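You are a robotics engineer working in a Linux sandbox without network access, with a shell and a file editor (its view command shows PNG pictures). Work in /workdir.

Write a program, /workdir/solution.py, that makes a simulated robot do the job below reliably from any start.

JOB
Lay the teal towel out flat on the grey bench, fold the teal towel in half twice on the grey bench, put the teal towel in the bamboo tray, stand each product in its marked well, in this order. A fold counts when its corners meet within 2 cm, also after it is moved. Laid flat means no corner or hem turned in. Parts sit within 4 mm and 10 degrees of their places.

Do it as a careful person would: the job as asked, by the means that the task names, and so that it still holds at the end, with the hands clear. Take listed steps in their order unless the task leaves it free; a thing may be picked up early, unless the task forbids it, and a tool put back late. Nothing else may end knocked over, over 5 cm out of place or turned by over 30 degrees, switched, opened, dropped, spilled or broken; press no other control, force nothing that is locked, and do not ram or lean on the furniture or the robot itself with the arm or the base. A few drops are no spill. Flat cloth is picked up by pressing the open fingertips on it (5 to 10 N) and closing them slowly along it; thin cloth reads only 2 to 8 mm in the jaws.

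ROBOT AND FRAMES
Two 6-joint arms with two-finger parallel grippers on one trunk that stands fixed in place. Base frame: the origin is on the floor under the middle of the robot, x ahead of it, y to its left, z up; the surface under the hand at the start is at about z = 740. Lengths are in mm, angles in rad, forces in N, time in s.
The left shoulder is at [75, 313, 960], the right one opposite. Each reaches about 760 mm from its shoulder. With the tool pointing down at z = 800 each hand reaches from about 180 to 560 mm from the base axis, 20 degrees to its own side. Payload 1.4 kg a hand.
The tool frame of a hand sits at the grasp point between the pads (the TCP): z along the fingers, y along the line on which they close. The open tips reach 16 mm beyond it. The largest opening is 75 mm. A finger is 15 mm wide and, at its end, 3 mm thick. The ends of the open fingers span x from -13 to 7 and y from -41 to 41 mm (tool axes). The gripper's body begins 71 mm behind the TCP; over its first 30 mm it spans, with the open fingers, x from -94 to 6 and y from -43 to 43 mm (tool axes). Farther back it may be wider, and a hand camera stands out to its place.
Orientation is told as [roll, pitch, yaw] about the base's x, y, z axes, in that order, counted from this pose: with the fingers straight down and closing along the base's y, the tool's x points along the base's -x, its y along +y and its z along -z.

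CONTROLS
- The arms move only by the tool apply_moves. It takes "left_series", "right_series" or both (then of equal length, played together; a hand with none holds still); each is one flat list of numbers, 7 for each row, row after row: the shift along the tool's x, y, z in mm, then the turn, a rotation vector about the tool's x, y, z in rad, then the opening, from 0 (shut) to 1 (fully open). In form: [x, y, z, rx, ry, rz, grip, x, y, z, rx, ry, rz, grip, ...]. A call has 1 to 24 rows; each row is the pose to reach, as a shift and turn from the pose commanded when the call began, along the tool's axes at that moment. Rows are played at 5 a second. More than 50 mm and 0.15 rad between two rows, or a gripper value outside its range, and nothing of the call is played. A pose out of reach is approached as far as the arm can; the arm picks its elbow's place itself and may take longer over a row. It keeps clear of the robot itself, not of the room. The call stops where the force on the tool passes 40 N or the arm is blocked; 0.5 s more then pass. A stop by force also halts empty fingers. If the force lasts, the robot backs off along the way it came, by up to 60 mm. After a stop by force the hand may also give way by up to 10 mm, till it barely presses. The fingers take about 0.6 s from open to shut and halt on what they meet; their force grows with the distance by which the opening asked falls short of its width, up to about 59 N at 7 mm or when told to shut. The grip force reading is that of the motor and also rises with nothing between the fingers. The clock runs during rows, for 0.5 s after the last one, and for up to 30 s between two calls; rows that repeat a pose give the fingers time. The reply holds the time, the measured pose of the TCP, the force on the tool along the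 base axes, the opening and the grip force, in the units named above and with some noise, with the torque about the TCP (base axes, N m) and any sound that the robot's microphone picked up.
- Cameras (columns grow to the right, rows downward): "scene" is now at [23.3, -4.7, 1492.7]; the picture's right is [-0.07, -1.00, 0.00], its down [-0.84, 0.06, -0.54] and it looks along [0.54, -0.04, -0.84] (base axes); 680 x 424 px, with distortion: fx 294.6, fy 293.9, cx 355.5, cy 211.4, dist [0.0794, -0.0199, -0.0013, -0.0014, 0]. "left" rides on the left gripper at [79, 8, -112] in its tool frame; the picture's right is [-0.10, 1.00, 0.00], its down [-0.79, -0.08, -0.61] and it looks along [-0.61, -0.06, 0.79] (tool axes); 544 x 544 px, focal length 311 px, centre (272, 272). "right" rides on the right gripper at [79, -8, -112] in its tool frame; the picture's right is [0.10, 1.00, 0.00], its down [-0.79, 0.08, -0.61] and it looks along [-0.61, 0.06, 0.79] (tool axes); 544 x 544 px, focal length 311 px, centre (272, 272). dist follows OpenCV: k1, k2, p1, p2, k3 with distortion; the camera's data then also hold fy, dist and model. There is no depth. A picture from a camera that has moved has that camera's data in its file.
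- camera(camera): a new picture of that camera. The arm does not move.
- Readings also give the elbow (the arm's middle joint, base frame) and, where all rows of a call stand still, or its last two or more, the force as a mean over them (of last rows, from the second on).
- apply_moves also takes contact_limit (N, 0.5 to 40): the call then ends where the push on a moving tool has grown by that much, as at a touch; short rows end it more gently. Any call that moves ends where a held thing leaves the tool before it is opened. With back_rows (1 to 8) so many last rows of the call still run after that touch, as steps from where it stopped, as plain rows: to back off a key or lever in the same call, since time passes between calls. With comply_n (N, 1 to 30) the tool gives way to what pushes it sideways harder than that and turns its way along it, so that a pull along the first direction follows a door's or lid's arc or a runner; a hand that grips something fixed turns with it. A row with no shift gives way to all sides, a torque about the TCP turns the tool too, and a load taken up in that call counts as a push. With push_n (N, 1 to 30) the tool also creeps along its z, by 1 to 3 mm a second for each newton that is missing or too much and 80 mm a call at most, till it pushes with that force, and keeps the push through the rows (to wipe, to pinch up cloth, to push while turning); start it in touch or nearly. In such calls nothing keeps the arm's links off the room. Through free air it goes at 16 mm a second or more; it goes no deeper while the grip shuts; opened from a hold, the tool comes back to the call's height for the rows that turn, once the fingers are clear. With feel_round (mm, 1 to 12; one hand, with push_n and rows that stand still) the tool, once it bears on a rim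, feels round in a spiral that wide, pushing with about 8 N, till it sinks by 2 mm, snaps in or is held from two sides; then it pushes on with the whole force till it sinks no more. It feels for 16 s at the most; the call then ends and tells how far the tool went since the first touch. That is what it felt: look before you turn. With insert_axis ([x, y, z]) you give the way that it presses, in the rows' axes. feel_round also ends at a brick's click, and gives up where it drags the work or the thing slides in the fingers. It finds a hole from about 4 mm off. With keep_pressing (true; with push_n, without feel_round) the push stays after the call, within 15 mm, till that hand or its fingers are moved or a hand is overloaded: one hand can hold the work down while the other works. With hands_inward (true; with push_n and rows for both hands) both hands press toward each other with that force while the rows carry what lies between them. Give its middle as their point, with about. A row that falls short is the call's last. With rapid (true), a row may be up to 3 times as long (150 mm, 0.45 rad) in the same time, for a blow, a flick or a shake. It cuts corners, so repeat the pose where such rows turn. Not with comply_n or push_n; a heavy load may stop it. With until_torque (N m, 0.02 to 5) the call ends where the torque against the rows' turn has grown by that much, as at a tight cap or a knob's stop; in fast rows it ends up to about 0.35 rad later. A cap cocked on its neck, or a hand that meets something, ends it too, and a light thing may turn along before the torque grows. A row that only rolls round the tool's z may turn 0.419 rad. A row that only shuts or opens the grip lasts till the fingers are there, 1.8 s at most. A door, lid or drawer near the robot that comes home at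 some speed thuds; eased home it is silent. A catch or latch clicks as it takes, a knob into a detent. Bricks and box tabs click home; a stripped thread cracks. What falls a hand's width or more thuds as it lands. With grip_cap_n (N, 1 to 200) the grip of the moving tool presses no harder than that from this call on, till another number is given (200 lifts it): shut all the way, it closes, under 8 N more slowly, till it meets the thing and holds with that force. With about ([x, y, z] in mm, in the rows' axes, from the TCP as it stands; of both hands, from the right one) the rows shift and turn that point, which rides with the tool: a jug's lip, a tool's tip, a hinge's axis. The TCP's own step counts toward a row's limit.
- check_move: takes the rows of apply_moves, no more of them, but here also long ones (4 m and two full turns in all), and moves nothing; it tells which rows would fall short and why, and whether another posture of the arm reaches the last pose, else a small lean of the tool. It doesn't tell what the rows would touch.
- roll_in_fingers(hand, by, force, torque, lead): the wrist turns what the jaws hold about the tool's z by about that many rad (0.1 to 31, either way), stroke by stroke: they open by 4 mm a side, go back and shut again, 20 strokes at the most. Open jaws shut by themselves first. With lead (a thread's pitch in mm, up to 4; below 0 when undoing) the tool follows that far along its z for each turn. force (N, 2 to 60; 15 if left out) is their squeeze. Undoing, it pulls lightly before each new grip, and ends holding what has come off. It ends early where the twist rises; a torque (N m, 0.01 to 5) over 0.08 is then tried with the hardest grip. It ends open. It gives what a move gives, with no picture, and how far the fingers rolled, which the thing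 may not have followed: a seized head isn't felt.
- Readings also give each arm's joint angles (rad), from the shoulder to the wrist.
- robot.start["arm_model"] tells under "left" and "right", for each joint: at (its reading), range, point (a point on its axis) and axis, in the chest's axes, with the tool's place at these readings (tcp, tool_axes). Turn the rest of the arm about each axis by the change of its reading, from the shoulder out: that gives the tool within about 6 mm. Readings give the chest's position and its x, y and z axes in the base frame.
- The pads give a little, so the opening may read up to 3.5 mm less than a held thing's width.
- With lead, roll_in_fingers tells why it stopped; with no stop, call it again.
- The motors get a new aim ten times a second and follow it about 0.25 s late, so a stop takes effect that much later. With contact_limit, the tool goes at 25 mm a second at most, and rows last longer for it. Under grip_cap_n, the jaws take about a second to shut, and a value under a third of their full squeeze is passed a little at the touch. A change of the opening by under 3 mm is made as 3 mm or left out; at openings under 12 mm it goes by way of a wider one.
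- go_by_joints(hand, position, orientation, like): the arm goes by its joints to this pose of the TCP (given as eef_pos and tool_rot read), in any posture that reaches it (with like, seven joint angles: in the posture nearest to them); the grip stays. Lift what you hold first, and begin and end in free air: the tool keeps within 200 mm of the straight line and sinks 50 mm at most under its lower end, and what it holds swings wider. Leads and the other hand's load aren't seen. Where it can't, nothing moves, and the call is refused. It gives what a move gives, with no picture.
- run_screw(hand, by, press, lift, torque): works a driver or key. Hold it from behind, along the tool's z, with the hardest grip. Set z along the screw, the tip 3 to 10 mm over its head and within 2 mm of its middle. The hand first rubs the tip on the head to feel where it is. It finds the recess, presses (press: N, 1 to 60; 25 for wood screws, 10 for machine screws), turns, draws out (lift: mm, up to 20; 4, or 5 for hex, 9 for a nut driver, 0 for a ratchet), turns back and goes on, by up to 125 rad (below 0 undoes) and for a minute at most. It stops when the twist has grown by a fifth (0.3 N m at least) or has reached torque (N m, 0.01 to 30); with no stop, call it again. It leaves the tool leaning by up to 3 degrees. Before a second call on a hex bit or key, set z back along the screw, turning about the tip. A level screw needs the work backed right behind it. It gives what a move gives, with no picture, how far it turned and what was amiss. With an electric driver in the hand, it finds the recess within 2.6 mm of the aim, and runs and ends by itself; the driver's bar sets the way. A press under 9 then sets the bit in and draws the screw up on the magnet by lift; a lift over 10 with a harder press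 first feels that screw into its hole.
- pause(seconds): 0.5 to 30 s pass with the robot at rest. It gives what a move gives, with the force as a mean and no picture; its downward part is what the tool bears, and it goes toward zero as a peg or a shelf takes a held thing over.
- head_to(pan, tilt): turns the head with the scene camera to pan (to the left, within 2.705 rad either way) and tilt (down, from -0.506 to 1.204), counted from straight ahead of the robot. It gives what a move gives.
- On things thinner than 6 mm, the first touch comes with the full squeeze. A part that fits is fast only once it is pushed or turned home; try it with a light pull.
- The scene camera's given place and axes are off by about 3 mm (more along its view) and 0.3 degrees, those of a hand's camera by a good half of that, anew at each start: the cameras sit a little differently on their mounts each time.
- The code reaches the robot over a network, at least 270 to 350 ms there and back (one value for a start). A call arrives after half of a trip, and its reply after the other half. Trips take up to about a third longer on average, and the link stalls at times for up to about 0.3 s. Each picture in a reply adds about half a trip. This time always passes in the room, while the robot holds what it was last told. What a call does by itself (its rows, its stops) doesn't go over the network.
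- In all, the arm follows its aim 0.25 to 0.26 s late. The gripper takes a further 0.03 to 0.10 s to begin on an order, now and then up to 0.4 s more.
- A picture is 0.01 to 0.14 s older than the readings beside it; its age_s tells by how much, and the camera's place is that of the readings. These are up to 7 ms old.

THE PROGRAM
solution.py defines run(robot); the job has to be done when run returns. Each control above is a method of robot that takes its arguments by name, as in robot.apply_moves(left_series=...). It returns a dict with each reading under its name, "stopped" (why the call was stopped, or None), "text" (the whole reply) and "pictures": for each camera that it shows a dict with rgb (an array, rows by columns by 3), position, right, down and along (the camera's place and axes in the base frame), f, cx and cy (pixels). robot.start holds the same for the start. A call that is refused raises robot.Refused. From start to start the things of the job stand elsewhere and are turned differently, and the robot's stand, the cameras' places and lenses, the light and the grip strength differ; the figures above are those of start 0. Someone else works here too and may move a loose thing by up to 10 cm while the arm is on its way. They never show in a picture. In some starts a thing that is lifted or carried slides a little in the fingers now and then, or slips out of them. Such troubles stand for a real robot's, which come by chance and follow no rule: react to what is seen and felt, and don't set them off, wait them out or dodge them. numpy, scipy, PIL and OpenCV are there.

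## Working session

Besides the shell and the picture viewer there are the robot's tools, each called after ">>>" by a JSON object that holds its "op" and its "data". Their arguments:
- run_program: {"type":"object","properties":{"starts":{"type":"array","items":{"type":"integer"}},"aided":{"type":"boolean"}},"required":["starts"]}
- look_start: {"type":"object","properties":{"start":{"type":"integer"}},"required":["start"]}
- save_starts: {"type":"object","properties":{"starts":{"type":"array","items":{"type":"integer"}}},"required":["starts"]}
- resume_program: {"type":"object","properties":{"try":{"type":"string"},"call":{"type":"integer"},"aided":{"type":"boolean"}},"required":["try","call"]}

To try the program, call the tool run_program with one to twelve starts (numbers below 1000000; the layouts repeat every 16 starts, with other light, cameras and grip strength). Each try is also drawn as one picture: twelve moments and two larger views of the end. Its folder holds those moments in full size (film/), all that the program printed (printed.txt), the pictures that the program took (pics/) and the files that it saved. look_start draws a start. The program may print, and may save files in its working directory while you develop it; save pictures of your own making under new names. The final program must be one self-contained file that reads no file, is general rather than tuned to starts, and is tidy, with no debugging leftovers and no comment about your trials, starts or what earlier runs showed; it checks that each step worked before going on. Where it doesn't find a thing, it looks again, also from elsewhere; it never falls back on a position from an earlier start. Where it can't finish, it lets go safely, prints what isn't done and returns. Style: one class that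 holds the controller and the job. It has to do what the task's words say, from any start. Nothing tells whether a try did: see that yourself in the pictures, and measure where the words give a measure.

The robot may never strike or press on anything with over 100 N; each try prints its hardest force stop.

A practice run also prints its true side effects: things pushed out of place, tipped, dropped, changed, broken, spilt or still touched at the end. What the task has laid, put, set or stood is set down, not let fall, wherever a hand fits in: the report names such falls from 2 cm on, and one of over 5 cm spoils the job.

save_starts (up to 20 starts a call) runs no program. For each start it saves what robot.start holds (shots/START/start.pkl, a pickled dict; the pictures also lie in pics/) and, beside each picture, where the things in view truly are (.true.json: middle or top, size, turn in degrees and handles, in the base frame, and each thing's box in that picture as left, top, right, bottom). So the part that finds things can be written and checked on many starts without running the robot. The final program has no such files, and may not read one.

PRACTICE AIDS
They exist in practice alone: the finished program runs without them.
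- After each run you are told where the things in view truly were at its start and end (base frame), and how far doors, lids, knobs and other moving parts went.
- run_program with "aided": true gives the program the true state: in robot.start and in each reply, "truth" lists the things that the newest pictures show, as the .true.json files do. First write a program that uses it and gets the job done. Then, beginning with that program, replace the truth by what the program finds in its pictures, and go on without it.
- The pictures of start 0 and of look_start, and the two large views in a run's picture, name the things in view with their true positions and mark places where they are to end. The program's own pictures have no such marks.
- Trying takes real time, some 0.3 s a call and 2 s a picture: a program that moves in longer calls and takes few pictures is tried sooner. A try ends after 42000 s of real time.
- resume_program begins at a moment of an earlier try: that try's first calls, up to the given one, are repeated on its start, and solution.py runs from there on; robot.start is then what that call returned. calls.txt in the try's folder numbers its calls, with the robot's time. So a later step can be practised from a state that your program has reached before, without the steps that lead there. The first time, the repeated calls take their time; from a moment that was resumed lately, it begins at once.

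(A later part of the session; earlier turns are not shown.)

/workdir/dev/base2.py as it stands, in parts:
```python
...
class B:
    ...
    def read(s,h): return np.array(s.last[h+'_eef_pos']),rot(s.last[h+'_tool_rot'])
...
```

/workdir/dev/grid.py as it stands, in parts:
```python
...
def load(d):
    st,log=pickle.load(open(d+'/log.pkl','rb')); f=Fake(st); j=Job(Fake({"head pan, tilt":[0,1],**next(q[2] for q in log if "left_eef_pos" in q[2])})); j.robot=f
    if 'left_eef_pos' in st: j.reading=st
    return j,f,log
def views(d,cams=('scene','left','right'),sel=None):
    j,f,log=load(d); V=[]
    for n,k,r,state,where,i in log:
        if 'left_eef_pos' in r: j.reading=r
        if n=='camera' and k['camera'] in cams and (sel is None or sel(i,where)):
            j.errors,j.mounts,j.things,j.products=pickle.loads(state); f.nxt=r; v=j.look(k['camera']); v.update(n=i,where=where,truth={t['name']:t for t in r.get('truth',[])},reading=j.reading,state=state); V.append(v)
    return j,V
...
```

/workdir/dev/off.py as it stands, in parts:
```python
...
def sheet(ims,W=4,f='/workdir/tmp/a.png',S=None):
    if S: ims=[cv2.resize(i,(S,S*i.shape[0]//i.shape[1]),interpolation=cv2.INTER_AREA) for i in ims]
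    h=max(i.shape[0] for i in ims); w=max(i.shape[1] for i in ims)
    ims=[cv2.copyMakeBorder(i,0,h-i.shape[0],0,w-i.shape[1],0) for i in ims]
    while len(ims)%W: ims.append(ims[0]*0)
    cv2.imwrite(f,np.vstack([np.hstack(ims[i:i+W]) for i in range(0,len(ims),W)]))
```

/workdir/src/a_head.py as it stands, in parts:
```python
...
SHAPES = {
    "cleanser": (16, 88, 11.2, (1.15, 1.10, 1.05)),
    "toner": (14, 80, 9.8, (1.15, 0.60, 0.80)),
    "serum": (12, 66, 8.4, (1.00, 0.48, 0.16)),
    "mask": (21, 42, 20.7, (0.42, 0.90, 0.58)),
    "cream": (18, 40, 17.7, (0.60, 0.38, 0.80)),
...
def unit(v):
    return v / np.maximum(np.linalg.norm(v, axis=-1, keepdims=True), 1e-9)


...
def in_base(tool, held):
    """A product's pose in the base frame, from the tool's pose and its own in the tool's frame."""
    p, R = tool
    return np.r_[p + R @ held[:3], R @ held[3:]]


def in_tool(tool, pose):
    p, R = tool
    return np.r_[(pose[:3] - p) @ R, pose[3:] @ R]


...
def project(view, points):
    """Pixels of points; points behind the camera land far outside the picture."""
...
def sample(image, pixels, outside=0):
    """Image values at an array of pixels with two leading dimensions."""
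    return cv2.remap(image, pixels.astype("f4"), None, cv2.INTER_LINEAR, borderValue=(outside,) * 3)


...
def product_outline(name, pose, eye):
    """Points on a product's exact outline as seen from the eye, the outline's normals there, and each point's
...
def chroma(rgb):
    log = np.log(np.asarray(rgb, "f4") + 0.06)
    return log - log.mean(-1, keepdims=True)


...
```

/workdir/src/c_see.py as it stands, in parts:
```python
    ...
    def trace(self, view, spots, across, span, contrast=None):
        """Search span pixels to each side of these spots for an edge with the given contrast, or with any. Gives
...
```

>>> {"op": "run_program", "data": {"starts": [4,5,6,9,10,11,13,26,27,29,16,19], "aided": true}}

```text
start 4: the program ran to its end; ended at 331 s after 149 calls; force stops 0; side effects: none; picture: runs/060_start4/film.png
truly, at the start (base frame, mm): teal towel middle [404.0, 1.0, 758.0], its own corners [[280.0, -23.0, 743.0], [403.0, -98.0, 743.0], [526.0, -28.0, 743.0], [370.0, 110.0, 743.0]], 35% lying open; grey bench top [600.0, -55.0, 740.0], turned -90.0 degrees; facial tray top [365.0, -434.0, 745.0], turned -77.0 degrees; facial caddy middle [647.0, 181.0, 750.0], turned 169.0 degrees; small cleanser bottle middle [468.0, 219.0, 792.0], turned -97.0 degrees; small toner bottle middle [460.0, 152.0, 788.0], turned -97.0 degrees; small serum bottle middle [477.0, 287.0, 781.0], turned -97.0 degrees; small mask jar middle [392.0, 160.0, 769.0], turned -97.0 degrees; small cream jar middle [409.0, 295.0, 768.0], turned -97.0 degrees; small eye gel vial middle [401.0, 228.0, 776.0], turned -97.0 degrees; goods board middle [435.0, 223.0, 744.0], turned -97.0 degrees
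truly, at the end (base frame, mm): teal towel middle [404.0, 1.0, 758.0], its own corners [[280.0, -23.0, 743.0], [403.0, -98.0, 743.0], [526.0, -28.0, 743.0], [370.0, 110.0, 743.0]], 35% lying open; grey bench top [600.0, -55.0, 740.0], turned -90.0 degrees; facial tray top [365.0, -434.0, 745.0], turned -77.0 degrees; facial caddy middle [646.0, 181.0, 750.0], turned 169.0 degrees; small cleanser bottle middle [703.0, 133.0, 790.0], turned -120.0 degrees; small toner bottle middle [640.0, 144.0, 786.0], turned -131.0 degrees; small serum bottle middle [578.0, 154.0, 779.0], turned -112.0 degrees; small mask jar middle [715.0, 194.0, 767.0], turned -103.0 degrees; small cream jar middle [652.0, 204.0, 766.0], turned -106.0 degrees; small eye gel vial middle [589.0, 218.0, 774.0], turned -112.0 degrees; bamboo tray middle [365.0, -434.0, 751.0], turned -77.0 degrees; goods board middle [435.0, 223.0, 744.0], turned -97.0 degrees
ma 1|cl 1|cr 1|se 1|to 1|ey 1|END 331

start 5: the program ran to its end; ended at 330 s after 147 calls; force stops 0; side effects: none; picture: runs/060_start5/film.png
truly, at the start (base frame, mm): teal towel middle [404.0, 1.0, 758.0], its own corners [[280.0, -23.0, 743.0], [403.0, -98.0, 743.0], [526.0, -28.0, 743.0], [370.0, 110.0, 743.0]], 35% lying open; grey bench top [600.0, -55.0, 740.0], turned -90.0 degrees; facial tray top [400.0, -438.0, 745.0], turned -100.0 degrees; facial caddy middle [677.0, 196.0, 750.0], turned 147.0 degrees; small cleanser bottle middle [485.0, 214.0, 792.0], turned -98.0 degrees; small toner bottle middle [476.0, 147.0, 788.0], turned -98.0 degrees; small serum bottle middle [495.0, 282.0, 781.0], turned -98.0 degrees; small mask jar middle [408.0, 157.0, 769.0], turned -98.0 degrees; small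 cream jar middle [427.0, 291.0, 768.0], turned -98.0 degrees; small eye gel vial middle [418.0, 224.0, 776.0], turned -98.0 degrees; goods board middle [452.0, 219.0, 744.0], turned -98.0 degrees; bamboo tray middle [400.0, -438.0, 751.0], turned -100.0 degrees
truly, at the end (base frame, mm): teal towel middle [404.0, 1.0, 758.0], its own corners [[280.0, -23.0, 743.0], [403.0, -98.0, 743.0], [526.0, -28.0, 743.0], [370.0, 110.0, 743.0]], 35% lying open; grey bench top [600.0, -55.0, 740.0], turned -90.0 degrees; facial tray top [400.0, -438.0, 745.0], turned -100.0 degrees; facial caddy middle [677.0, 196.0, 750.0], turned 147.0 degrees; small cleanser bottle middle [709.0, 128.0, 790.0], turned -101.0 degrees; small toner bottle middle [657.0, 164.0, 786.0], turned -131.0 degrees; small serum bottle middle [603.0, 199.0, 779.0], turned -106.0 degrees; small mask jar middle [744.0, 181.0, 767.0], turned -108.0 degrees; small cream jar middle [691.0, 215.0, 766.0], turned -105.0 degrees; small eye gel vial middle [638.0, 252.0, 774.0], turned -132.0 degrees; bamboo tray middle [400.0, -438.0, 751.0], turned -100.0 degrees; goods board middle [452.0, 219.0, 744.0], turned -98.0 degrees
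cl 1|ma 1|cr 1|se 1|to 1|ey 1|END 330

start 6: the program ran to its end; ended at 326 s after 143 calls; force stops 0; side effects: none; picture: runs/060_start6/film.png
truly, at the start (base frame, mm): teal towel middle [404.0, 1.0, 758.0], its own corners [[280.0, -23.0, 743.0], [403.0, -98.0, 743.0], [526.0, -28.0, 743.0], [370.0, 110.0, 743.0]], 35% lying open; grey bench top [600.0, -55.0, 740.0], turned -90.0 degrees; facial tray top [407.0, -380.0, 745.0], turned -73.0 degrees; facial caddy middle [656.0, 152.0, 750.0], turned 155.0 degrees; small cleanser bottle middle [472.0, 240.0, 792.0], turned -99.0 degrees; small toner bottle middle [461.0, 173.0, 788.0], turned -99.0 degrees; small serum bottle middle [482.0, 307.0, 781.0], turned -99.0 degrees; small mask jar middle [394.0, 183.0, 769.0], turned -99.0 degrees; small cream jar middle [415.0, 318.0, 768.0], turned -99.0 degrees; small eye gel vial middle [405.0, 250.0, 776.0], turned -99.0 degrees; bamboo tray middle [407.0, -380.0, 751.0], turned -73.0 degrees; goods board middle [438.0, 245.0, 744.0], turned -99.0 degrees
truly, at the end (base frame, mm): teal towel middle [404.0, 1.0, 758.0], its own corners [[280.0, -23.0, 743.0], [403.0, -98.0, 743.0], [526.0, -28.0, 743.0], [370.0, 110.0, 743.0]], 35% lying open; grey bench top [600.0, -55.0, 740.0], turned -90.0 degrees; facial tray top [407.0, -380.0, 745.0], turned -73.0 degrees; facial caddy middle [656.0, 152.0, 750.0], turned 155.0 degrees; small cleanser bottle middle [697.0, 90.0, 790.0], turned -109.0 degrees; small toner bottle middle [640.0, 118.0, 786.0], turned -119.0 degrees; small serum bottle middle [583.0, 143.0, 779.0], turned -116.0 degrees; small mask jar middle [724.0, 148.0, 767.0], turned -112.0 degrees; small cream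 jar middle [667.0, 173.0, 766.0], turned -114.0 degrees; small eye gel vial middle [609.0, 200.0, 774.0], turned -101.0 degrees; bamboo tray middle [407.0, -380.0, 751.0], turned -73.0 degrees; goods board middle [438.0, 245.0, 744.0], turned -99.0 degrees
ma 1|cl 1|ey 1|cr 1|to 1|se 1|END 325

start 9: the program ran to its end; ended at 339 s after 149 calls; force stops 0; side effects: none; picture: runs/060_start9/film.png
truly, at the start (base frame, mm): teal towel middle [404.0, -49.0, 758.0], its own corners [[280.0, -73.0, 743.0], [403.0, -148.0, 743.0], [526.0, -78.0, 743.0], [370.0, 60.0, 743.0]], 35% lying open; grey bench top [600.0, -105.0, 740.0], turned -90.0 degrees; facial tray top [383.0, -418.0, 745.0], turned -87.0 degrees; facial caddy middle [637.0, 105.0, 750.0], turned -6.0 degrees; small cleanser bottle middle [482.0, 204.0, 792.0], turned -89.0 degrees; small toner bottle middle [483.0, 136.0, 788.0], turned -89.0 degrees; small serum bottle middle [480.0, 272.0, 781.0], turned -89.0 degrees; small mask jar middle [415.0, 135.0, 769.0], turned -89.0 degrees; small cream jar middle [412.0, 271.0, 768.0], turned -89.0 degrees; small eye gel vial middle [414.0, 203.0, 776.0], turned -89.0 degrees; bamboo tray middle [383.0, -418.0, 751.0], turned -87.0 degrees; goods board middle [448.0, 204.0, 744.0], turned -89.0 degrees
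truly, at the end (base frame, mm): teal towel middle [404.0, -49.0, 758.0], its own corners [[280.0, -73.0, 743.0], [403.0, -148.0, 743.0], [526.0, -78.0, 743.0], [370.0, 60.0, 743.0]], 35% lying open; grey bench top [600.0, -105.0, 740.0], turned -90.0 degrees; facial tray top [383.0, -418.0, 745.0], turned -87.0 degrees; facial caddy middle [641.0, 104.0, 750.0], turned -7.0 degrees; small cleanser bottle middle [583.0, 148.0, 790.0], turned -72.0 degrees; small toner bottle middle [645.0, 143.0, 786.0], turned -103.0 degrees; small serum bottle middle [710.0, 134.0, 779.0], turned -79.0 degrees; small mask jar middle [576.0, 89.0, 767.0], turned -87.0 degrees; small cream jar middle [639.0, 79.0, 766.0], turned -83.0 degrees; small eye gel vial middle [702.0, 74.0, 774.0], turned -112.0 degrees; bamboo tray middle [383.0, -418.0, 751.0], turned -87.0 degrees; goods board middle [448.0, 204.0, 744.0], turned -89.0 degrees
ey 1|cr 1|se 1|to 1|ma 1|cl 1|END 338

start 10: the program ran to its end; ended at 395 s after 177 calls; force stops 0; side effects: none; picture: runs/060_start10/film.png
truly, at the start (base frame, mm): teal towel middle [404.0, 1.0, 758.0], its own corners [[280.0, -23.0, 743.0], [403.0, -98.0, 743.0], [526.0, -28.0, 743.0], [370.0, 110.0, 743.0]], 35% lying open; grey bench top [600.0, -55.0, 740.0], turned -90.0 degrees; facial tray top [419.0, -454.0, 745.0], turned -70.0 degrees; facial caddy middle [663.0, 120.0, 750.0], turned -77.0 degrees; small cleanser bottle middle [473.0, 244.0, 792.0], turned -85.0 degrees; small toner bottle middle [478.0, 176.0, 788.0], turned -85.0 degrees; small serum bottle middle [452.0, 385.0, 752.0], turned -176.0 degrees; small mask jar middle [411.0, 170.0, 769.0], turned -85.0 degrees; small cream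 jar middle [399.0, 306.0, 768.0], turned -85.0 degrees; small eye gel vial middle [405.0, 238.0, 776.0], turned -85.0 degrees; goods board middle [439.0, 241.0, 744.0], turned -85.0 degrees; bamboo tray middle [419.0, -454.0, 751.0], turned -70.0 degrees
truly, at the end (base frame, mm): teal towel middle [404.0, 1.0, 758.0], its own corners [[280.0, -23.0, 743.0], [403.0, -98.0, 743.0], [526.0, -28.0, 743.0], [370.0, 110.0, 743.0]], 35% lying open; grey bench top [600.0, -55.0, 740.0], turned -90.0 degrees; facial tray top [419.0, -454.0, 745.0], turned -70.0 degrees; facial caddy middle [666.0, 117.0, 750.0], turned -77.0 degrees; small cleanser bottle middle [689.0, 188.0, 790.0], turned -130.0 degrees; small toner bottle middle [704.0, 126.0, 786.0], turned -144.0 degrees; small serum bottle middle [718.0, 62.0, 779.0], turned 28.0 degrees; small mask jar middle [629.0, 174.0, 767.0], turned -137.0 degrees; small cream jar middle [643.0, 111.0, 766.0], turned -85.0 degrees; small eye gel vial middle [656.0, 49.0, 774.0], turned -120.0 degrees; bamboo tray middle [419.0, -454.0, 751.0], turned -70.0 degrees; goods board middle [439.0, 241.0, 744.0], turned -85.0 degrees
se 1|to 1|ey 4|cr 1|ma 1|cl 1|END 394

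start 11: the program ran to its end; ended at 348 s after 150 calls; force stops 0; side effects: none; picture: runs/060_start11/film.png
truly, at the start (base frame, mm): teal towel middle [404.0, 1.0, 758.0], its own corners [[280.0, -23.0, 743.0], [403.0, -98.0, 743.0], [526.0, -28.0, 743.0], [370.0, 110.0, 743.0]], 35% lying open; grey bench top [600.0, -55.0, 740.0], turned -90.0 degrees; facial tray top [324.0, -349.0, 745.0], turned -85.0 degrees; facial caddy middle [637.0, 149.0, 750.0], turned 8.0 degrees; small cleanser bottle middle [469.0, 241.0, 792.0], turned -84.0 degrees; small toner bottle middle [476.0, 174.0, 788.0], turned -84.0 degrees; small serum bottle middle [453.0, 383.0, 752.0], turned -172.0 degrees; small mask jar middle [408.0, 167.0, 769.0], turned -84.0 degrees; small cream jar middle [394.0, 302.0, 768.0], turned -84.0 degrees; small eye gel vial middle [401.0, 234.0, 776.0], turned -84.0 degrees; bamboo tray middle [324.0, -349.0, 751.0], turned -85.0 degrees; goods board middle [435.0, 238.0, 744.0], turned -84.0 degrees
truly, at the end (base frame, mm): teal towel middle [404.0, 1.0, 758.0], its own corners [[280.0, -23.0, 743.0], [403.0, -98.0, 743.0], [526.0, -28.0, 743.0], [370.0, 110.0, 743.0]], 35% lying open; grey bench top [600.0, -55.0, 740.0], turned -90.0 degrees; facial tray top [324.0, -349.0, 745.0], turned -85.0 degrees; facial caddy middle [637.0, 150.0, 750.0], turned 8.0 degrees; small cleanser bottle middle [568.0, 178.0, 790.0], turned -53.0 degrees; small toner bottle middle [633.0, 189.0, 786.0], turned 161.0 degrees; small serum bottle middle [695.0, 196.0, 779.0], turned -2.0 degrees; small mask jar middle [578.0, 118.0, 767.0], turned -82.0 degrees; small cream jar middle [640.0, 125.0, 766.0], turned -82.0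 degrees; small eye gel vial middle [704.0, 134.0, 774.0], turned -122.0 degrees; bamboo tray middle [324.0, -349.0, 751.0], turned -85.0 degrees; goods board middle [435.0, 238.0, 744.0], turned -84.0 degrees
ey 1|cr 1|se 1|to 1|ma 1|cl 1|END 347

start 13: the program ran to its end; ended at 389 s after 166 calls; force stops 0; side effects: none; picture: runs/060_start13/film.png
truly, at the start (base frame, mm): teal towel middle [404.0, 101.0, 758.0], its own corners [[280.0, 77.0, 743.0], [403.0, 2.0, 743.0], [526.0, 72.0, 743.0], [370.0, 210.0, 743.0]], 35% lying open; grey bench top [600.0, 45.0, 740.0], turned -90.0 degrees; facial tray top [360.0, -261.0, 745.0], turned -110.0 degrees; facial caddy middle [668.0, 263.0, 750.0], turned 71.0 degrees; small cleanser bottle middle [466.0, 339.0, 792.0], turned -94.0 degrees; small toner bottle middle [461.0, 271.0, 788.0], turned -94.0 degrees; small serum bottle middle [471.0, 407.0, 781.0], turned -94.0 degrees; small mask jar middle [393.0, 276.0, 769.0], turned -94.0 degrees; small cream jar middle [373.0, 459.0, 764.0], turned 179.0 degrees; small eye gel vial middle [398.0, 344.0, 776.0], turned -94.0 degrees; bamboo tray middle [360.0, -261.0, 751.0], turned -110.0 degrees; goods board middle [432.0, 341.0, 744.0], turned -94.0 degrees
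truly, at the end (base frame, mm): teal towel middle [404.0, 101.0, 758.0], its own corners [[280.0, 77.0, 743.0], [403.0, 2.0, 743.0], [526.0, 72.0, 743.0], [370.0, 210.0, 743.0]], 35% lying open; grey bench top [600.0, 45.0, 740.0], turned -90.0 degrees; facial tray top [360.0, -261.0, 745.0], turned -110.0 degrees; facial caddy middle [669.0, 262.0, 750.0], turned 71.0 degrees; small cleanser bottle middle [613.0, 212.0, 790.0], turned -89.0 degrees; small toner bottle middle [634.0, 275.0, 786.0], turned -153.0 degrees; small serum bottle middle [654.0, 334.0, 779.0], turned -6.0 degrees; small mask jar middle [672.0, 195.0, 767.0], turned -101.0 degrees; small cream jar middle [693.0, 254.0, 766.0], turned 148.0 degrees; small eye gel vial middle [713.0, 314.0, 774.0], turned -80.0 degrees; goods board middle [432.0, 341.0, 744.0], turned -94.0 degrees; bamboo tray middle [360.0, -261.0, 751.0], turned -110.0 degrees
ey 1|cr 1|ma 2|se 1|to 1|cl 1|END 388

start 26: the program ran to its end; ended at 465 s after 188 calls; force stops 0; side effects: none; picture: runs/060_start26/film.png
truly, at the start (base frame, mm): teal towel middle [404.0, 1.0, 758.0], its own corners [[280.0, -23.0, 743.0], [403.0, -98.0, 743.0], [526.0, -28.0, 743.0], [370.0, 110.0, 743.0]], 35% lying open; grey bench top [600.0, -55.0, 740.0], turned -90.0 degrees; facial tray top [419.0, -454.0, 745.0], turned -70.0 degrees; facial caddy middle [663.0, 121.0, 750.0], turned -77.0 degrees; small cleanser bottle middle [473.0, 244.0, 792.0], turned -85.0 degrees; small toner bottle middle [478.0, 176.0, 788.0], turned -85.0 degrees; small serum bottle middle [452.0, 385.0, 752.0], turned -176.0 degrees; small mask jar middle [410.0, 171.0, 769.0], turned -85.0 degrees; small cream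 jar middle [399.0, 306.0, 768.0], turned -85.0 degrees; small eye gel vial middle [405.0, 238.0, 776.0], turned -85.0 degrees; goods board middle [439.0, 241.0, 744.0], turned -85.0 degrees; bamboo tray middle [419.0, -454.0, 751.0], turned -70.0 degrees
truly, at the end (base frame, mm): teal towel middle [404.0, 1.0, 758.0], its own corners [[280.0, -23.0, 743.0], [403.0, -98.0, 743.0], [526.0, -28.0, 743.0], [370.0, 110.0, 743.0]], 35% lying open; grey bench top [600.0, -55.0, 740.0], turned -90.0 degrees; facial tray top [419.0, -454.0, 745.0], turned -70.0 degrees; facial caddy middle [664.0, 121.0, 750.0], turned -77.0 degrees; small cleanser bottle middle [687.0, 193.0, 790.0], turned -127.0 degrees; small toner bottle middle [702.0, 130.0, 786.0], turned -143.0 degrees; small serum bottle middle [716.0, 66.0, 779.0], turned 25.0 degrees; small mask jar middle [627.0, 177.0, 767.0], turned -136.0 degrees; small cream jar middle [642.0, 115.0, 766.0], turned -105.0 degrees; small eye gel vial middle [655.0, 52.0, 774.0], turned -118.0 degrees; bamboo tray middle [419.0, -454.0, 751.0], turned -70.0 degrees; goods board middle [439.0, 241.0, 744.0], turned -85.0 degrees
se 1|to 1|ey 1|cr 1|ma 1|cl 1|END 464

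start 27: the program ran to its end; ended at 891 s after 334 calls; force stops 0; side effects: none; picture: runs/060_start27/film.png
truly, at the start (base frame, mm): teal towel middle [404.0, 1.0, 758.0], its own corners [[280.0, -23.0, 743.0], [403.0, -98.0, 743.0], [526.0, -28.0, 743.0], [370.0, 110.0, 743.0]], 35% lying open; grey bench top [600.0, -55.0, 740.0], turned -90.0 degrees; facial tray top [324.0, -349.0, 745.0], turned -85.0 degrees; facial caddy middle [637.0, 149.0, 750.0], turned 8.0 degrees; small cleanser bottle middle [469.0, 241.0, 792.0], turned -84.0 degrees; small toner bottle middle [476.0, 174.0, 788.0], turned -84.0 degrees; small serum bottle middle [453.0, 383.0, 752.0], turned -172.0 degrees; small mask jar middle [408.0, 167.0, 769.0], turned -84.0 degrees; small cream jar middle [394.0, 302.0, 768.0], turned -84.0 degrees; small eye gel vial middle [401.0, 234.0, 776.0], turned -84.0 degrees; goods board middle [435.0, 238.0, 744.0], turned -84.0 degrees; bamboo tray middle [324.0, -349.0, 751.0], turned -85.0 degrees
truly, at the end (base frame, mm): teal towel middle [403.0, 0.0, 757.0], its own corners [[276.0, -34.0, 744.0], [403.0, -99.0, 743.0], [526.0, -28.0, 743.0], [369.0, 110.0, 743.0]], 36% lying open; grey bench top [600.0, -55.0, 740.0], turned -90.0 degrees; facial tray top [324.0, -349.0, 745.0], turned -85.0 degrees; facial caddy middle [633.0, 152.0, 750.0], turned 10.0 degrees; small cleanser bottle middle [564.0, 180.0, 790.0], turned -108.0 degrees; small toner bottle middle [337.0, 61.0, 760.0], turned 160.0 degrees; small serum bottle middle [690.0, 200.0, 779.0], turned 1.0 degrees; small mask jar middle [576.0, 117.0, 767.0], turned -81.0 degrees; small cream jar middle [638.0, 127.0, 766.0], turned -80.0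 degrees; small eye gel vial middle [702.0, 139.0, 774.0], turned -121.0 degrees; bamboo tray middle [324.0, -349.0, 751.0], turned -85.0 degrees; goods board middle [435.0, 238.0, 744.0], turned -84.0 degrees
ey 1|cr 1|se 1|ma 1|cl 2|to 2 False [-289. -129.  -40.] 106|EXC Unfinished('not in its well: toner')

start 29: the program ran to its end; ended at 383 s after 163 calls; force stops 0; side effects: none; picture: runs/060_start29/film.png
truly, at the start (base frame, mm): teal towel middle [404.0, 101.0, 758.0], its own corners [[280.0, 77.0, 743.0], [403.0, 2.0, 743.0], [526.0, 72.0, 743.0], [370.0, 210.0, 743.0]], 35% lying open; grey bench top [600.0, 45.0, 740.0], turned -90.0 degrees; facial tray top [360.0, -261.0, 745.0], turned -110.0 degrees; facial caddy middle [668.0, 263.0, 750.0], turned 71.0 degrees; small cleanser bottle middle [466.0, 339.0, 792.0], turned -94.0 degrees; small toner bottle middle [461.0, 271.0, 788.0], turned -94.0 degrees; small serum bottle middle [471.0, 407.0, 781.0], turned -94.0 degrees; small mask jar middle [393.0, 276.0, 769.0], turned -94.0 degrees; small cream jar middle [373.0, 459.0, 764.0], turned 179.0 degrees; small eye gel vial middle [398.0, 344.0, 776.0], turned -94.0 degrees; bamboo tray middle [360.0, -261.0, 751.0], turned -110.0 degrees; goods board middle [432.0, 341.0, 744.0], turned -94.0 degrees
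truly, at the end (base frame, mm): teal towel middle [404.0, 101.0, 758.0], its own corners [[280.0, 77.0, 743.0], [403.0, 2.0, 743.0], [526.0, 72.0, 743.0], [370.0, 210.0, 743.0]], 35% lying open; grey bench top [600.0, 45.0, 740.0], turned -90.0 degrees; facial tray top [360.0, -261.0, 745.0], turned -110.0 degrees; facial caddy middle [668.0, 263.0, 750.0], turned 71.0 degrees; small cleanser bottle middle [612.0, 214.0, 790.0], turned -69.0 degrees; small toner bottle middle [633.0, 276.0, 786.0], turned 7.0 degrees; small serum bottle middle [653.0, 335.0, 779.0], turned -46.0 degrees; small mask jar middle [670.0, 193.0, 767.0], turned -60.0 degrees; small cream jar middle [689.0, 255.0, 766.0], turned 164.0 degrees; small eye gel vial middle [712.0, 315.0, 774.0], turned -79.0 degrees; goods board middle [432.0, 341.0, 744.0], turned -94.0 degrees; bamboo tray middle [360.0, -261.0, 751.0], turned -110.0 degrees
ey 1|cr 0 True [-318.  204.  -16.] 18|cr 1|se 1|ma 1|to 1|cl 1|END 382

start 16: the program ran to its end; ended at 315 s after 142 calls; force stops 0; side effects: none; picture: runs/060_start16/film.png
truly, at the start (base frame, mm): teal towel middle [404.0, 1.0, 758.0], its own corners [[280.0, -23.0, 743.0], [403.0, -98.0, 743.0], [526.0, -28.0, 743.0], [370.0, 110.0, 743.0]], 35% lying open; grey bench top [600.0, -55.0, 740.0], turned -90.0 degrees; facial tray top [399.0, -414.0, 745.0], turned -112.0 degrees; facial caddy middle [657.0, 210.0, 750.0], turned 38.0 degrees; small cleanser bottle middle [472.0, 266.0, 792.0], turned -85.0 degrees; small toner bottle middle [478.0, 199.0, 788.0], turned -85.0 degrees; small serum bottle middle [467.0, 334.0, 781.0], turned -85.0 degrees; small mask jar middle [410.0, 193.0, 769.0], turned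 -85.0 degrees; small cream jar middle [399.0, 329.0, 768.0], turned -85.0 degrees; small eye gel vial middle [405.0, 261.0, 776.0], turned -85.0 degrees; goods board middle [439.0, 264.0, 744.0], turned -85.0 degrees
truly, at the end (base frame, mm): teal towel middle [404.0, 1.0, 758.0], its own corners [[280.0, -23.0, 743.0], [403.0, -98.0, 743.0], [526.0, -28.0, 743.0], [370.0, 110.0, 743.0]], 35% lying open; grey bench top [600.0, -55.0, 740.0], turned -90.0 degrees; facial tray top [399.0, -414.0, 745.0], turned -112.0 degrees; facial caddy middle [657.0, 210.0, 750.0], turned 38.0 degrees; small cleanser bottle middle [585.0, 200.0, 790.0], turned -91.0 degrees; small toner bottle middle [635.0, 241.0, 786.0], turned -118.0 degrees; small serum bottle middle [685.0, 279.0, 779.0], turned -72.0 degrees; small mask jar middle [623.0, 152.0, 767.0], turned -83.0 degrees; small cream jar middle [672.0, 190.0, 766.0], turned -81.0 degrees; small eye gel vial middle [723.0, 232.0, 774.0], turned -85.0 degrees; bamboo tray middle [399.0, -414.0, 751.0], turned -112.0 degrees; goods board middle [439.0, 264.0, 744.0], turned -85.0 degrees
ey 1|se 1|cr 1|to 1|ma 1|cl 1|END 314

start 19: the program ran to its end; ended at 328 s after 146 calls; force stops 0; side effects: none; picture: runs/060_start19/film.png
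truly, at the start (base frame, mm): teal towel middle [404.0, 1.0, 758.0], its own corners [[280.0, -23.0, 743.0], [403.0, -98.0, 743.0], [526.0, -28.0, 743.0], [370.0, 110.0, 743.0]], 35% lying open; grey bench top [600.0, -55.0, 740.0], turned -90.0 degrees; facial tray top [434.0, -433.0, 745.0], turned -121.0 degrees; facial caddy middle [640.0, 126.0, 750.0], turned -130.0 degrees; small cleanser bottle middle [474.0, 276.0, 792.0], turned -84.0 degrees; small toner bottle middle [482.0, 208.0, 788.0], turned -84.0 degrees; small serum bottle middle [467.0, 344.0, 781.0], turned -84.0 degrees; small mask jar middle [414.0, 201.0, 769.0], turned -84.0 degrees; small cream jar middle [399.0, 336.0, 768.0], turned -84.0 degrees; small eye gel vial middle [407.0, 268.0, 776.0], turned -84.0 degrees; goods board middle [441.0, 272.0, 744.0], turned -84.0 degrees
truly, at the end (base frame, mm): teal towel middle [404.0, 1.0, 758.0], its own corners [[280.0, -23.0, 743.0], [403.0, -98.0, 743.0], [526.0, -28.0, 743.0], [370.0, 110.0, 743.0]], 35% lying open; grey bench top [600.0, -55.0, 740.0], turned -90.0 degrees; facial tray top [434.0, -433.0, 745.0], turned -121.0 degrees; facial caddy middle [645.0, 125.0, 750.0], turned -132.0 degrees; small cleanser bottle middle [716.0, 146.0, 790.0], turned -73.0 degrees; small toner bottle middle [673.0, 99.0, 786.0], turned -90.0 degrees; small serum bottle middle [631.0, 51.0, 779.0], turned -94.0 degrees; small mask jar middle [668.0, 190.0, 767.0], turned -79.0 degrees; small cream jar middle [628.0, 140.0, 766.0], turned -66.0 degrees; small eye gel vial middle [585.0, 92.0, 774.0], turned -101.0 degrees; bamboo tray middle [434.0, -433.0, 751.0], turned -121.0 degrees; goods board middle [441.0, 272.0, 744.0], turned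 -84.0 degrees
ma 1|cl 1|cr 1|to 1|se 1|ey 1|END 327
```

```bash
cd /workdir; n=$(grep -n "PLAN toner" runs/060_start27/out.txt | head -1 | cut -d: -f1); sed -n "$n,\$p" runs/060_start27/out.txt | grep -v " cam " | grep -v "view_from\|carry/travel/park" | cut -c1-190 | head -60
```

```text
PLAN toner 13.488295807935307 20 35
140 315.4 carry/travel/pick l tips [485.  176.4 842.9] err [1.4 1.9 3.5] [-0.4  0.1  0.6] F [1.8, -1.0, 1.1] gap 46.0
SIGHT toner [-1.2 -0.1  1.   0.   0.   0. ] 0.59
142 317.7 pick/stand/stand_products l tips [483.7 176.8 838.9] err [1.3 2.4 2.5] [-0.4  0.2  0.6] F [2.1, -0.9, 2.2] gap 46.0
143 320.0 lower/pick/stand l tips [481.9 171.5 785.5] err [ 0.7 -0.5  2.6] [-0.4  0.1  0.2] F [-0.2, 0.4, 0.2] gap 46.0
144 321.9 lower/pick/stand l tips [482.8 173.2 786. ] err [ 0.9 -1.6  3.1] [-0.5 -0.1  0.4] F [0.4, -0.1, 1.1] gap 46.0
SIGHT toner [ 0.6  0.9 -0.   0.   0.   0. ] 0.64
146 324.4 lower/pick/stand l tips [484.2 175.6 785. ] err [ 1.9 -1.4  2.7] [-0.4 -0.1  0.4] F [-0.4, 0.1, 0.5] gap 46.0
147 326.9 pick/stand/stand_products l tips [481.9 176.2 783. ] err [-0.2 -0.8  0.8] [-0.4  0.   0.2] F [0.6, -0.7, 1.0] gap 26.9
148 329.2 shift/pick/stand l tips [478.2 177.7 835.7] err [-3.8  0.7 -6.4] [0.  0.9 0.2] F [0.1, 0.6, -2.5] gap 26.9
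149 332.7 carry/travel/place l tips [638.3 187.6 840.3] err [-1.1 -1.4  0.9] [-0.3  0.5 -0.1] F [0.9, -0.5, 0.0] gap 26.9
HELD [-0.5 -0.7 -0.1  0.  -0.  -0. ] 0.73
NOTE toner foot [-0.9 -2.2 45.1] true [-0.7 -1.9 45. ] ERR [ 0.1 -0.3  0.1] tilt 0.4 1 held [ 3.  -0.7  6.8] 0.93 [-0.  -0.  -1.2] [ 0.  -0.1 -0. ] [636.9 150.    8.3]
151 336.0 lower/approach/place l tips [637.5 190.5 815. ] err [-2.8 -0.7  0.7] [-0.2  0.7  0.1] F [-1.0, -0.5, 0.5] gap 26.9
HELD [-4.4  0.3 -9.7 -0.   0.   0. ] 0.28
NOTE toner foot [-2.5  0.8 30. ] true [-1.7  1.1 19. ] ERR [-0.4 -0.2 11. ] tilt 0.6 1 held [-1.4 -0.4 -2.9] 0.78 [-0.   0.  -1.6] [-0.  -0.1  0. ] [635.9 149.8   8.3]
153 339.2 lower/approach/place l tips [639.3 187.4 788.6] err [-3.4 -3.1  1.3] [-0.2  0.4 -0.1] F [0.3, 0.6, -0.3] gap 26.9
154 341.1 lower/approach/place l tips [640.  190.4 788.5] err [-3.1 -2.4  1.8] [-0.3  0.6  0.1] F [-0.7, -0.7, 0.7] gap 26.9
155 342.9 lower/approach/place l tips [640.1 189.7 788.2] err [-2.9 -2.6  2. ] [-0.3  0.6  0.1] F [0.0, 0.7, 1.4] gap 26.9
PLUNGE [ 1.3  1.1 -8. ] 1
156 345.3 shift/place/stand l tips [643.2 189.6 781.3] err [-0.  -2.6 15. ] [-0.4 -0.2 -0.1] F [0.7, -1.0, 5.7] gap 26.9
DEPTH 3.9204845890877777
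157 348.9 carry/travel/place l tips [638.7 190.  830.3] err [-0.9  0.5  1.7] [-0.3  0.5 -0.2] F [0.9, -0.7, 1.1] gap 26.9
HELD [ 5.4 -0.3  9.3  0.   0.  -0. ] 0.48
NOTE toner foot [ 0.6  0.8 35. ] true [ 2.7  1.3 34. ] ERR [-1.8 -0.3  1. ] tilt 0.4 1 held [ 4.  -0.7  6.4] 0.9 [ 0.  -0.  -1.1] [ 0. -0. -0.] [635.7 149.2   9.3]
159 352.2 lower/approach/place l tips [636.7 188.6 814.6] err [-2.3 -0.1  1. ] [-0.5  0.6 -0.1] F [5.4, -1.1, -0.1] gap 26.9
HELD [-7.1 -0.2 -7.7 -0.  -0.   0. ] 0.26
NOTE toner foot [ 0.   0.1 29.2] true [ 0.7  0.3 18. ] ERR [-0.3 -0.4 11.2] tilt 0.5 1 held [-3.1 -0.9 -1.3] 0.7 [-0.  -0.  -1.6] [-0.1 -0.1  0. ] [635.7 149.    9.3]
161 355.5 lower/approach/place l tips [636.4 188.5 787.5] err [-2.5 -0.2  0.2] [-0.5  0.7 -0.1] F [-0.1, -0.2, 0.7] gap 26.9
PLUNGE [ 0.7  0.3 -8. ] 1
162 358.0 shift/place/stand l tips [638.8 188.1 781.4] err [-0.3 -0.6 13.9] [-0.4  0.2  0.1] F [-2.3, 0.3, 6.7] gap 26.9
DEPTH 4.134593550594673
163 361.5 carry/travel/place l tips [634.4 189.5 830.1] err [-2.1  0.8  1.1] [0.1 0.3 0.3] F [7.1, -1.6, 0.8] gap 26.9
HELD [ -7.4  -0.1 -13.   -0.   -0.    0. ] 0.41
NOTE toner foot [-3.2 -0.6 60.1] true [-2.3 -0.7 34. ] ERR [-0.6 -0.2 26.1] tilt 0.5 1 held [-10.5  -1.  -14.3] 0.89 [-0.  -0.  -1.1] [ 0.1 -0.  -0. ] [635.4 150.6   9.5]
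165 365.3 lower/approach/place l tips [639.8 189.3 795. ] err [-1.7 -0.2  6.1] [-0.   0.4  0.3] F [1.2, -0.5, 2.6] gap 26.9
HELD [-8.6 -0.5 -2.4  0.   0.   0. ] 0.16
169 377.4 carry/travel/place l tips [628.9 186.7 807.6] err [-1.  -0.6  0.4] [-0.6  0.7 -0. ] F [0.8, 0.4, -0.3] gap 26.9
HELD [ 2.5 -0.7  1.9 -0.   0.  -0. ] 0.31
NOTE toner foot [-3.1 -3.2 40.7] true [-7.3 -1.7 12. ] ERR [ 4.6 -0.5 28.7] tilt 1.5 2 held [-16.6  -2.3 -14.7] 0.7 [ 0.  -0.  -1.7] [-0.1 -0.   0. ] [634.9 149.2   9.6]
171 380.7 lower/approach/place l tips [635.2 187.8 795.9] err [ 3.6 -2.4  9.2] [-0.9 -0.6  0.2] F [7.0, -2.6, 2.6] gap 26.9
172 382.6 lower/approach/place l tips [635.3 188.1 794.9] err [ 8.3 -3.9 16.9] [-0.9 -2.2  0.2] F [4.1, -1.3, 4.5] gap 26.9
173 385.9 carry/travel/place l tips [629.4 189.7 810.3] err [-2.5  0.2  0.1] [-0.6  0.5  0.2] F [0.9, 0.5, 0.3] gap 26.9
HELD [-13.8  -2.3  -2.   -0.   -0.    0. ] 0.34
NOTE toner foot [ 7.8 -0.8 53. ] true [-6.3  0.3 14. ] ERR [14.5 -0.7 39. ] tilt 0.8 4 held [-30.5  -4.6 -16.7] 0.72 [-0.   0.  -1.5] [-0.1  0.   0. ] [634.9 149.4   9.5]
175 389.4 lower/approach/place l tips [631.5 189.5 795.1] err [ 7.2 -2.2 17.6] [-1.1 -1.8  0.1] F [0.4, -0.8, 5.0] gap 26.9
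176 392.9 carry/travel/place l tips [619.3 191.2 799. ] err [-2.1  0.8 -1.6] [-0.4  0.8  0.1] F [0.6, -0.5, -0.6] gap 26.9
HELD [-8.8 -0.1 -3.8  0.  -0.  -0. ] 0.31
NOTE toner foot [ 3.   1.7 49.5] true [-16.3   2.3   3. ] ERR [19.8 -0.3 46.5] tilt 0.8 4 held [-39.3  -4.7 -20.5] 0.82 [ 0.   0.  -2.1] [-0.1 -0.1  0. ] [634.8 149.3   9.4]
178 396.4 lower/approach/place l tips [632.3 184.7 794.9] err [12.8 -2.3 23.2] [-1.  -3.1  0.1] F [-3.6, 0.7, 5.7] gap 26.9
179 400.2 carry/travel/place l tips [617.5 190.1 797.1] err [0.9 0.6 4.5] [-0.3 -0.2  0.2] F [1.0, -0.1, 0.4] gap 26.9
HELD [-4.4 -0.1 -6.  -0.   0.   0. ] 0.35
NOTE toner foot [ 0.2 -1.  55.5] true [-18.3  -0.7   2. ] ERR [18.2  0.1 53.5] tilt 0.6 3 held [-43.6  -4.8 -26.5] 0.78 [-0.   0.  -1.9] [-0.1 -0.2  0. ] [635.8 150.8   9.5]
181 403.5 lower/approach/place l tips [637.  186.9 793.8] err [16.2 -4.  36. ] [-1.2 -4.5  0.4] F [-4.0, 0.6, 7.7] gap 26.9
182 407.2 carry/travel/place l tips [620.6 189.9 794.4] err [ 3.  -1.2  9.1] [-0.5 -1.   0.1] F [-0.3, 0.0, 3.4] gap 26.9
HELD [-1.3 -0.2 -2.6 -0.   0.   0. ] 0.4
NOTE toner foot [ 2.8 -1.4 56. ] true [-12.3   0.3   0. ] ERR [14.5 -1.2 56. ] tilt 1.2 4 held [-45.   -5.  -29.1] 0.62 [-0.  -0.  -1.4] [ 0. -0. -0.] [635.8 150.9   9.9]
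184 410.6 lower/approach/place l tips [635.7 186.2 793. ] err [23.3 -5.5 42.8] [-1.6 -5.9  0.1] F [-3.5, 0.7, 9.0] gap 26.9
185 417.0 carry/travel/set_down l tips [368.9  -1.3 788.5] err [-0.1 -4.   6.2] [-0.9  0.   0.2] F [0.5, 0.3, 3.3] gap 26.9
186 418.7 shift/set_down/place l tips [371.8  -2.  786. ] err [ 2.6 -4.7  9.5] [-1.  -0.6  0.3] F [-0.3, 1.4, 3.4] gap 26.9
```

```bash
cd /workdir; grep -h "PLAN\|MARK\|SIGHT.* 0\.[012]\|DEPTH\|>>" runs/060_start26/out.txt | cut -c1-130 | head -24; echo; grep -A45 "PLAN eye" runs/060_start10/out.txt | grep "HELD\|NOTE\|PLUNGE\|DEPTH" | cut -c1-150
```

```text
==== MARK cal 13 25.6 37
PLAN serum -99.0 -180 -130
PLAN serum -2.5869076345818494 0 55
DEPTH 14.453270690176964
==== MARK done serum 74 215.7 377
PLAN toner 12.552963932101852 60 50
SIGHT toner [ 0.2  0.6 -1.8  0.   0.   0. ] 0.71
DEPTH 15.28946546532427
==== MARK done toner 93 255.4 434
PLAN eye gel 12.925538777603325 20 45
DEPTH 14.912584386467643
==== MARK done eye gel 113 297.1 495
PLAN cream 13.196977113513618 0 40
DEPTH 15.169217889509696
==== MARK done cream 133 338.6 560
PLAN mask 13.082529226172806 20 35
DEPTH 14.943957227525289
==== MARK done mask 155 382.8 622
PLAN cleanser 12.301918413232091 0 55
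DEPTH 14.35120451965713
==== MARK done cleanser 175 422.9 679

HELD [ 1.2  0.5 -2.7  0.   0.  -0. ] 0.72
NOTE eye gel foot [-2.   4.9 46.7] true [-0.1  4.7 46. ] ERR [-1.9  0.3  0.7] tilt 0.2 1 held [2.3 0.5 2.4] 0.86 [ 0. -0. -1.] [-0.  -0.1  0. ] [657.4
HELD [ 0.3 -0.1 -1.6  0.   0.  -0. ] 0.71
NOTE eye gel foot [-0.1  1.4 24. ] true [ 1.9  0.7 23. ] ERR [-2.2  0.8  1. ] tilt 0.4 0 held [2.5 0.5 1.6] 0.88 [ 0.   0.  -0.7] [ 0.1 -0.1  0. ] [65
PLUNGE [ 2.9 -1.3  2. ] 1
DEPTH 0.46996310494751015
HELD [ 0.1  0.   0.2 -0.   0.   0. ] 0.7
NOTE eye gel foot [-3.3  0.4 44.4] true [ 0.1 -1.4 43. ] ERR [-3.3  2.   1.4] tilt 0.3 1 held [2.5 0.5 1.7] 0.85 [ 0.  -0.  -0.7] [ 0.  -0.1  0. ] [65
HELD [-1.2  0.   2.4 -0.  -0.   0. ] 0.68
NOTE eye gel foot [ 2.4 -2.2 24. ] true [ 4.1 -3.4 23. ] ERR [-1.7  1.3  1. ] tilt 0.2 1 held [1.9 0.5 2.9] 0.85 [ 0.   0.  -0.6] [ 0.1 -0.1  0. ] [65
PLUNGE [ 3.1 -0.4  3. ] 0
DEPTH 0.5927254627855518
HELD [-0.4  0.1  1.4  0.  -0.  -0. ] 0.73
NOTE eye gel foot [ 3.   1.1 50.1] true [ 1.9  0.7 50. ] ERR [0.9 0.4 0.1] tilt 0.5 1 held [1.5 0.5 4.4] 0.87 [-0.  -0.  -0.3] [ 0.  -0.1  0. ] [659.5
HELD [ 1.1  0.1 -3.4  0.   0.  -0. ] 0.67
```

```bash
cd /workdir; cat > dev/showlook.py <<'E'
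"showlook.py RUNDIR name n,n,.. : approach views with the previous (green) and new (red) outline"
exec(open('/workdir/dev/grid.py').read().split("if __name__")[0])
d='/workdir/runs/'+sys.argv[1]; name=sys.argv[2]; N=[int(a) for a in sys.argv[3].split(',')]
j,V=views(d,('left',),lambda i,w:i in N); st,log=pickle.load(open(d+'/log.pkl','rb')); after={q[5]-1:q[3] for q in log}; ims=[]; held=None
for v in V:
    q=pickle.loads(after[v['n']])[3][name]
    if held is None: held=in_tool(v['tool'],q)
    g=in_base(v['tool'],held); k=3; im=(v['rgb'][...,::-1].clip(0,2)**.75*(170+30*v['clear'][...,None])).clip(0,255).astype('u1'); im=cv2.resize(im,None,fx=k,fy=k,interpolation=cv2.INTER_CUBIC)
    for pose,col in((g,(0,255,0)),(q,(0,0,255))):
        for x in project(v,product_outline(name,pose,v['eye'])[0]): cv2.circle(im,tuple((x*k+1.5).astype(int).tolist()),1,col,-1)
    c=(project(v,g[None,:3])[0]*k).astype(int); ims.append(im[max(0,c[1]-450):c[1]+370,c[0]-190:c[0]+190].copy())
    P,Nn,parts=product_outline(name,g,v['eye']); sp=project(v,P); ac=unit(project(v,P+.1*Nn)-sp); px,s,vis=j.trace(v,sp,ac,2)
    col=sample(v['rgb'],np.array([px-3*ac,px+3*ac])); i,o=np.linalg.norm(chroma(col)-chroma(SHAPES[name][3]),axis=2); f=parts==1
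    print(v['n'],s[f].round(2)[::3],i[f].round(2)[::3],o[f].round(2)[::3],col[0][f].mean(0),col[1][f].mean(0))
sheet(ims,4)
E
python3 dev/showlook.py 060_start27 toner 150,152,160,164; sed -n '/FOUND serum/p' runs/060_start26/out.txt | cut -c1-200
```

```text
150 [0.64 0.44 0.17 0.25 0.28 0.18 0.21] [0.17 0.1  0.2  0.27 0.21 0.24 0.29] [0.59 0.63 0.62 0.58 0.59 0.63 0.94] [0.78 0.39 0.41] [0.73 0.46 0.23]
152 [0. 0. 0. 0. 0. 0. 0.] [0.32 0.31 0.43 0.34 0.43 0.43 0.44] [0.33 0.32 0.43 0.35 0.43 0.43 0.4 ] [0.53 0.49 0.47] [0.51 0.47 0.45]
160 [0.09 0.   0.   0.   0.   0.   0.11] [0.31 0.43 0.43 0.34 0.37 0.43 0.43] [0.33 0.43 0.43 0.34 0.37 0.43 0.4 ] [0.56 0.5  0.48] [0.54 0.48 0.46]
164 [0.49 0.   0.   0.   0.   0.   0.  ] [0.16 0.41 0.43 0.43 0.42 0.43 0.43] [0.63 0.41 0.43 0.43 0.42 0.43 0.43] [0.68 0.62 0.59] [0.65 0.6  0.53]
FOUND serum [ 225.4 -271.4   12.1] 90 90 [0.13, 0.05, 0.06, 0.01, 0.02, 0.04, 0.04, 0.01, 0.02, 0.02, 0.02, 0.03]
FOUND serum [-4.   3.3 -0.5] 90 90 [0.02, 0.08, 0.0, 0.0, 0.0, 0.0, 0.0, 0.38, 0.47]
FOUND serum [ 1.2 -3.2  0.6] 5 0 [0.12, 0.0, 0.0, 0.0, 0.3]
```

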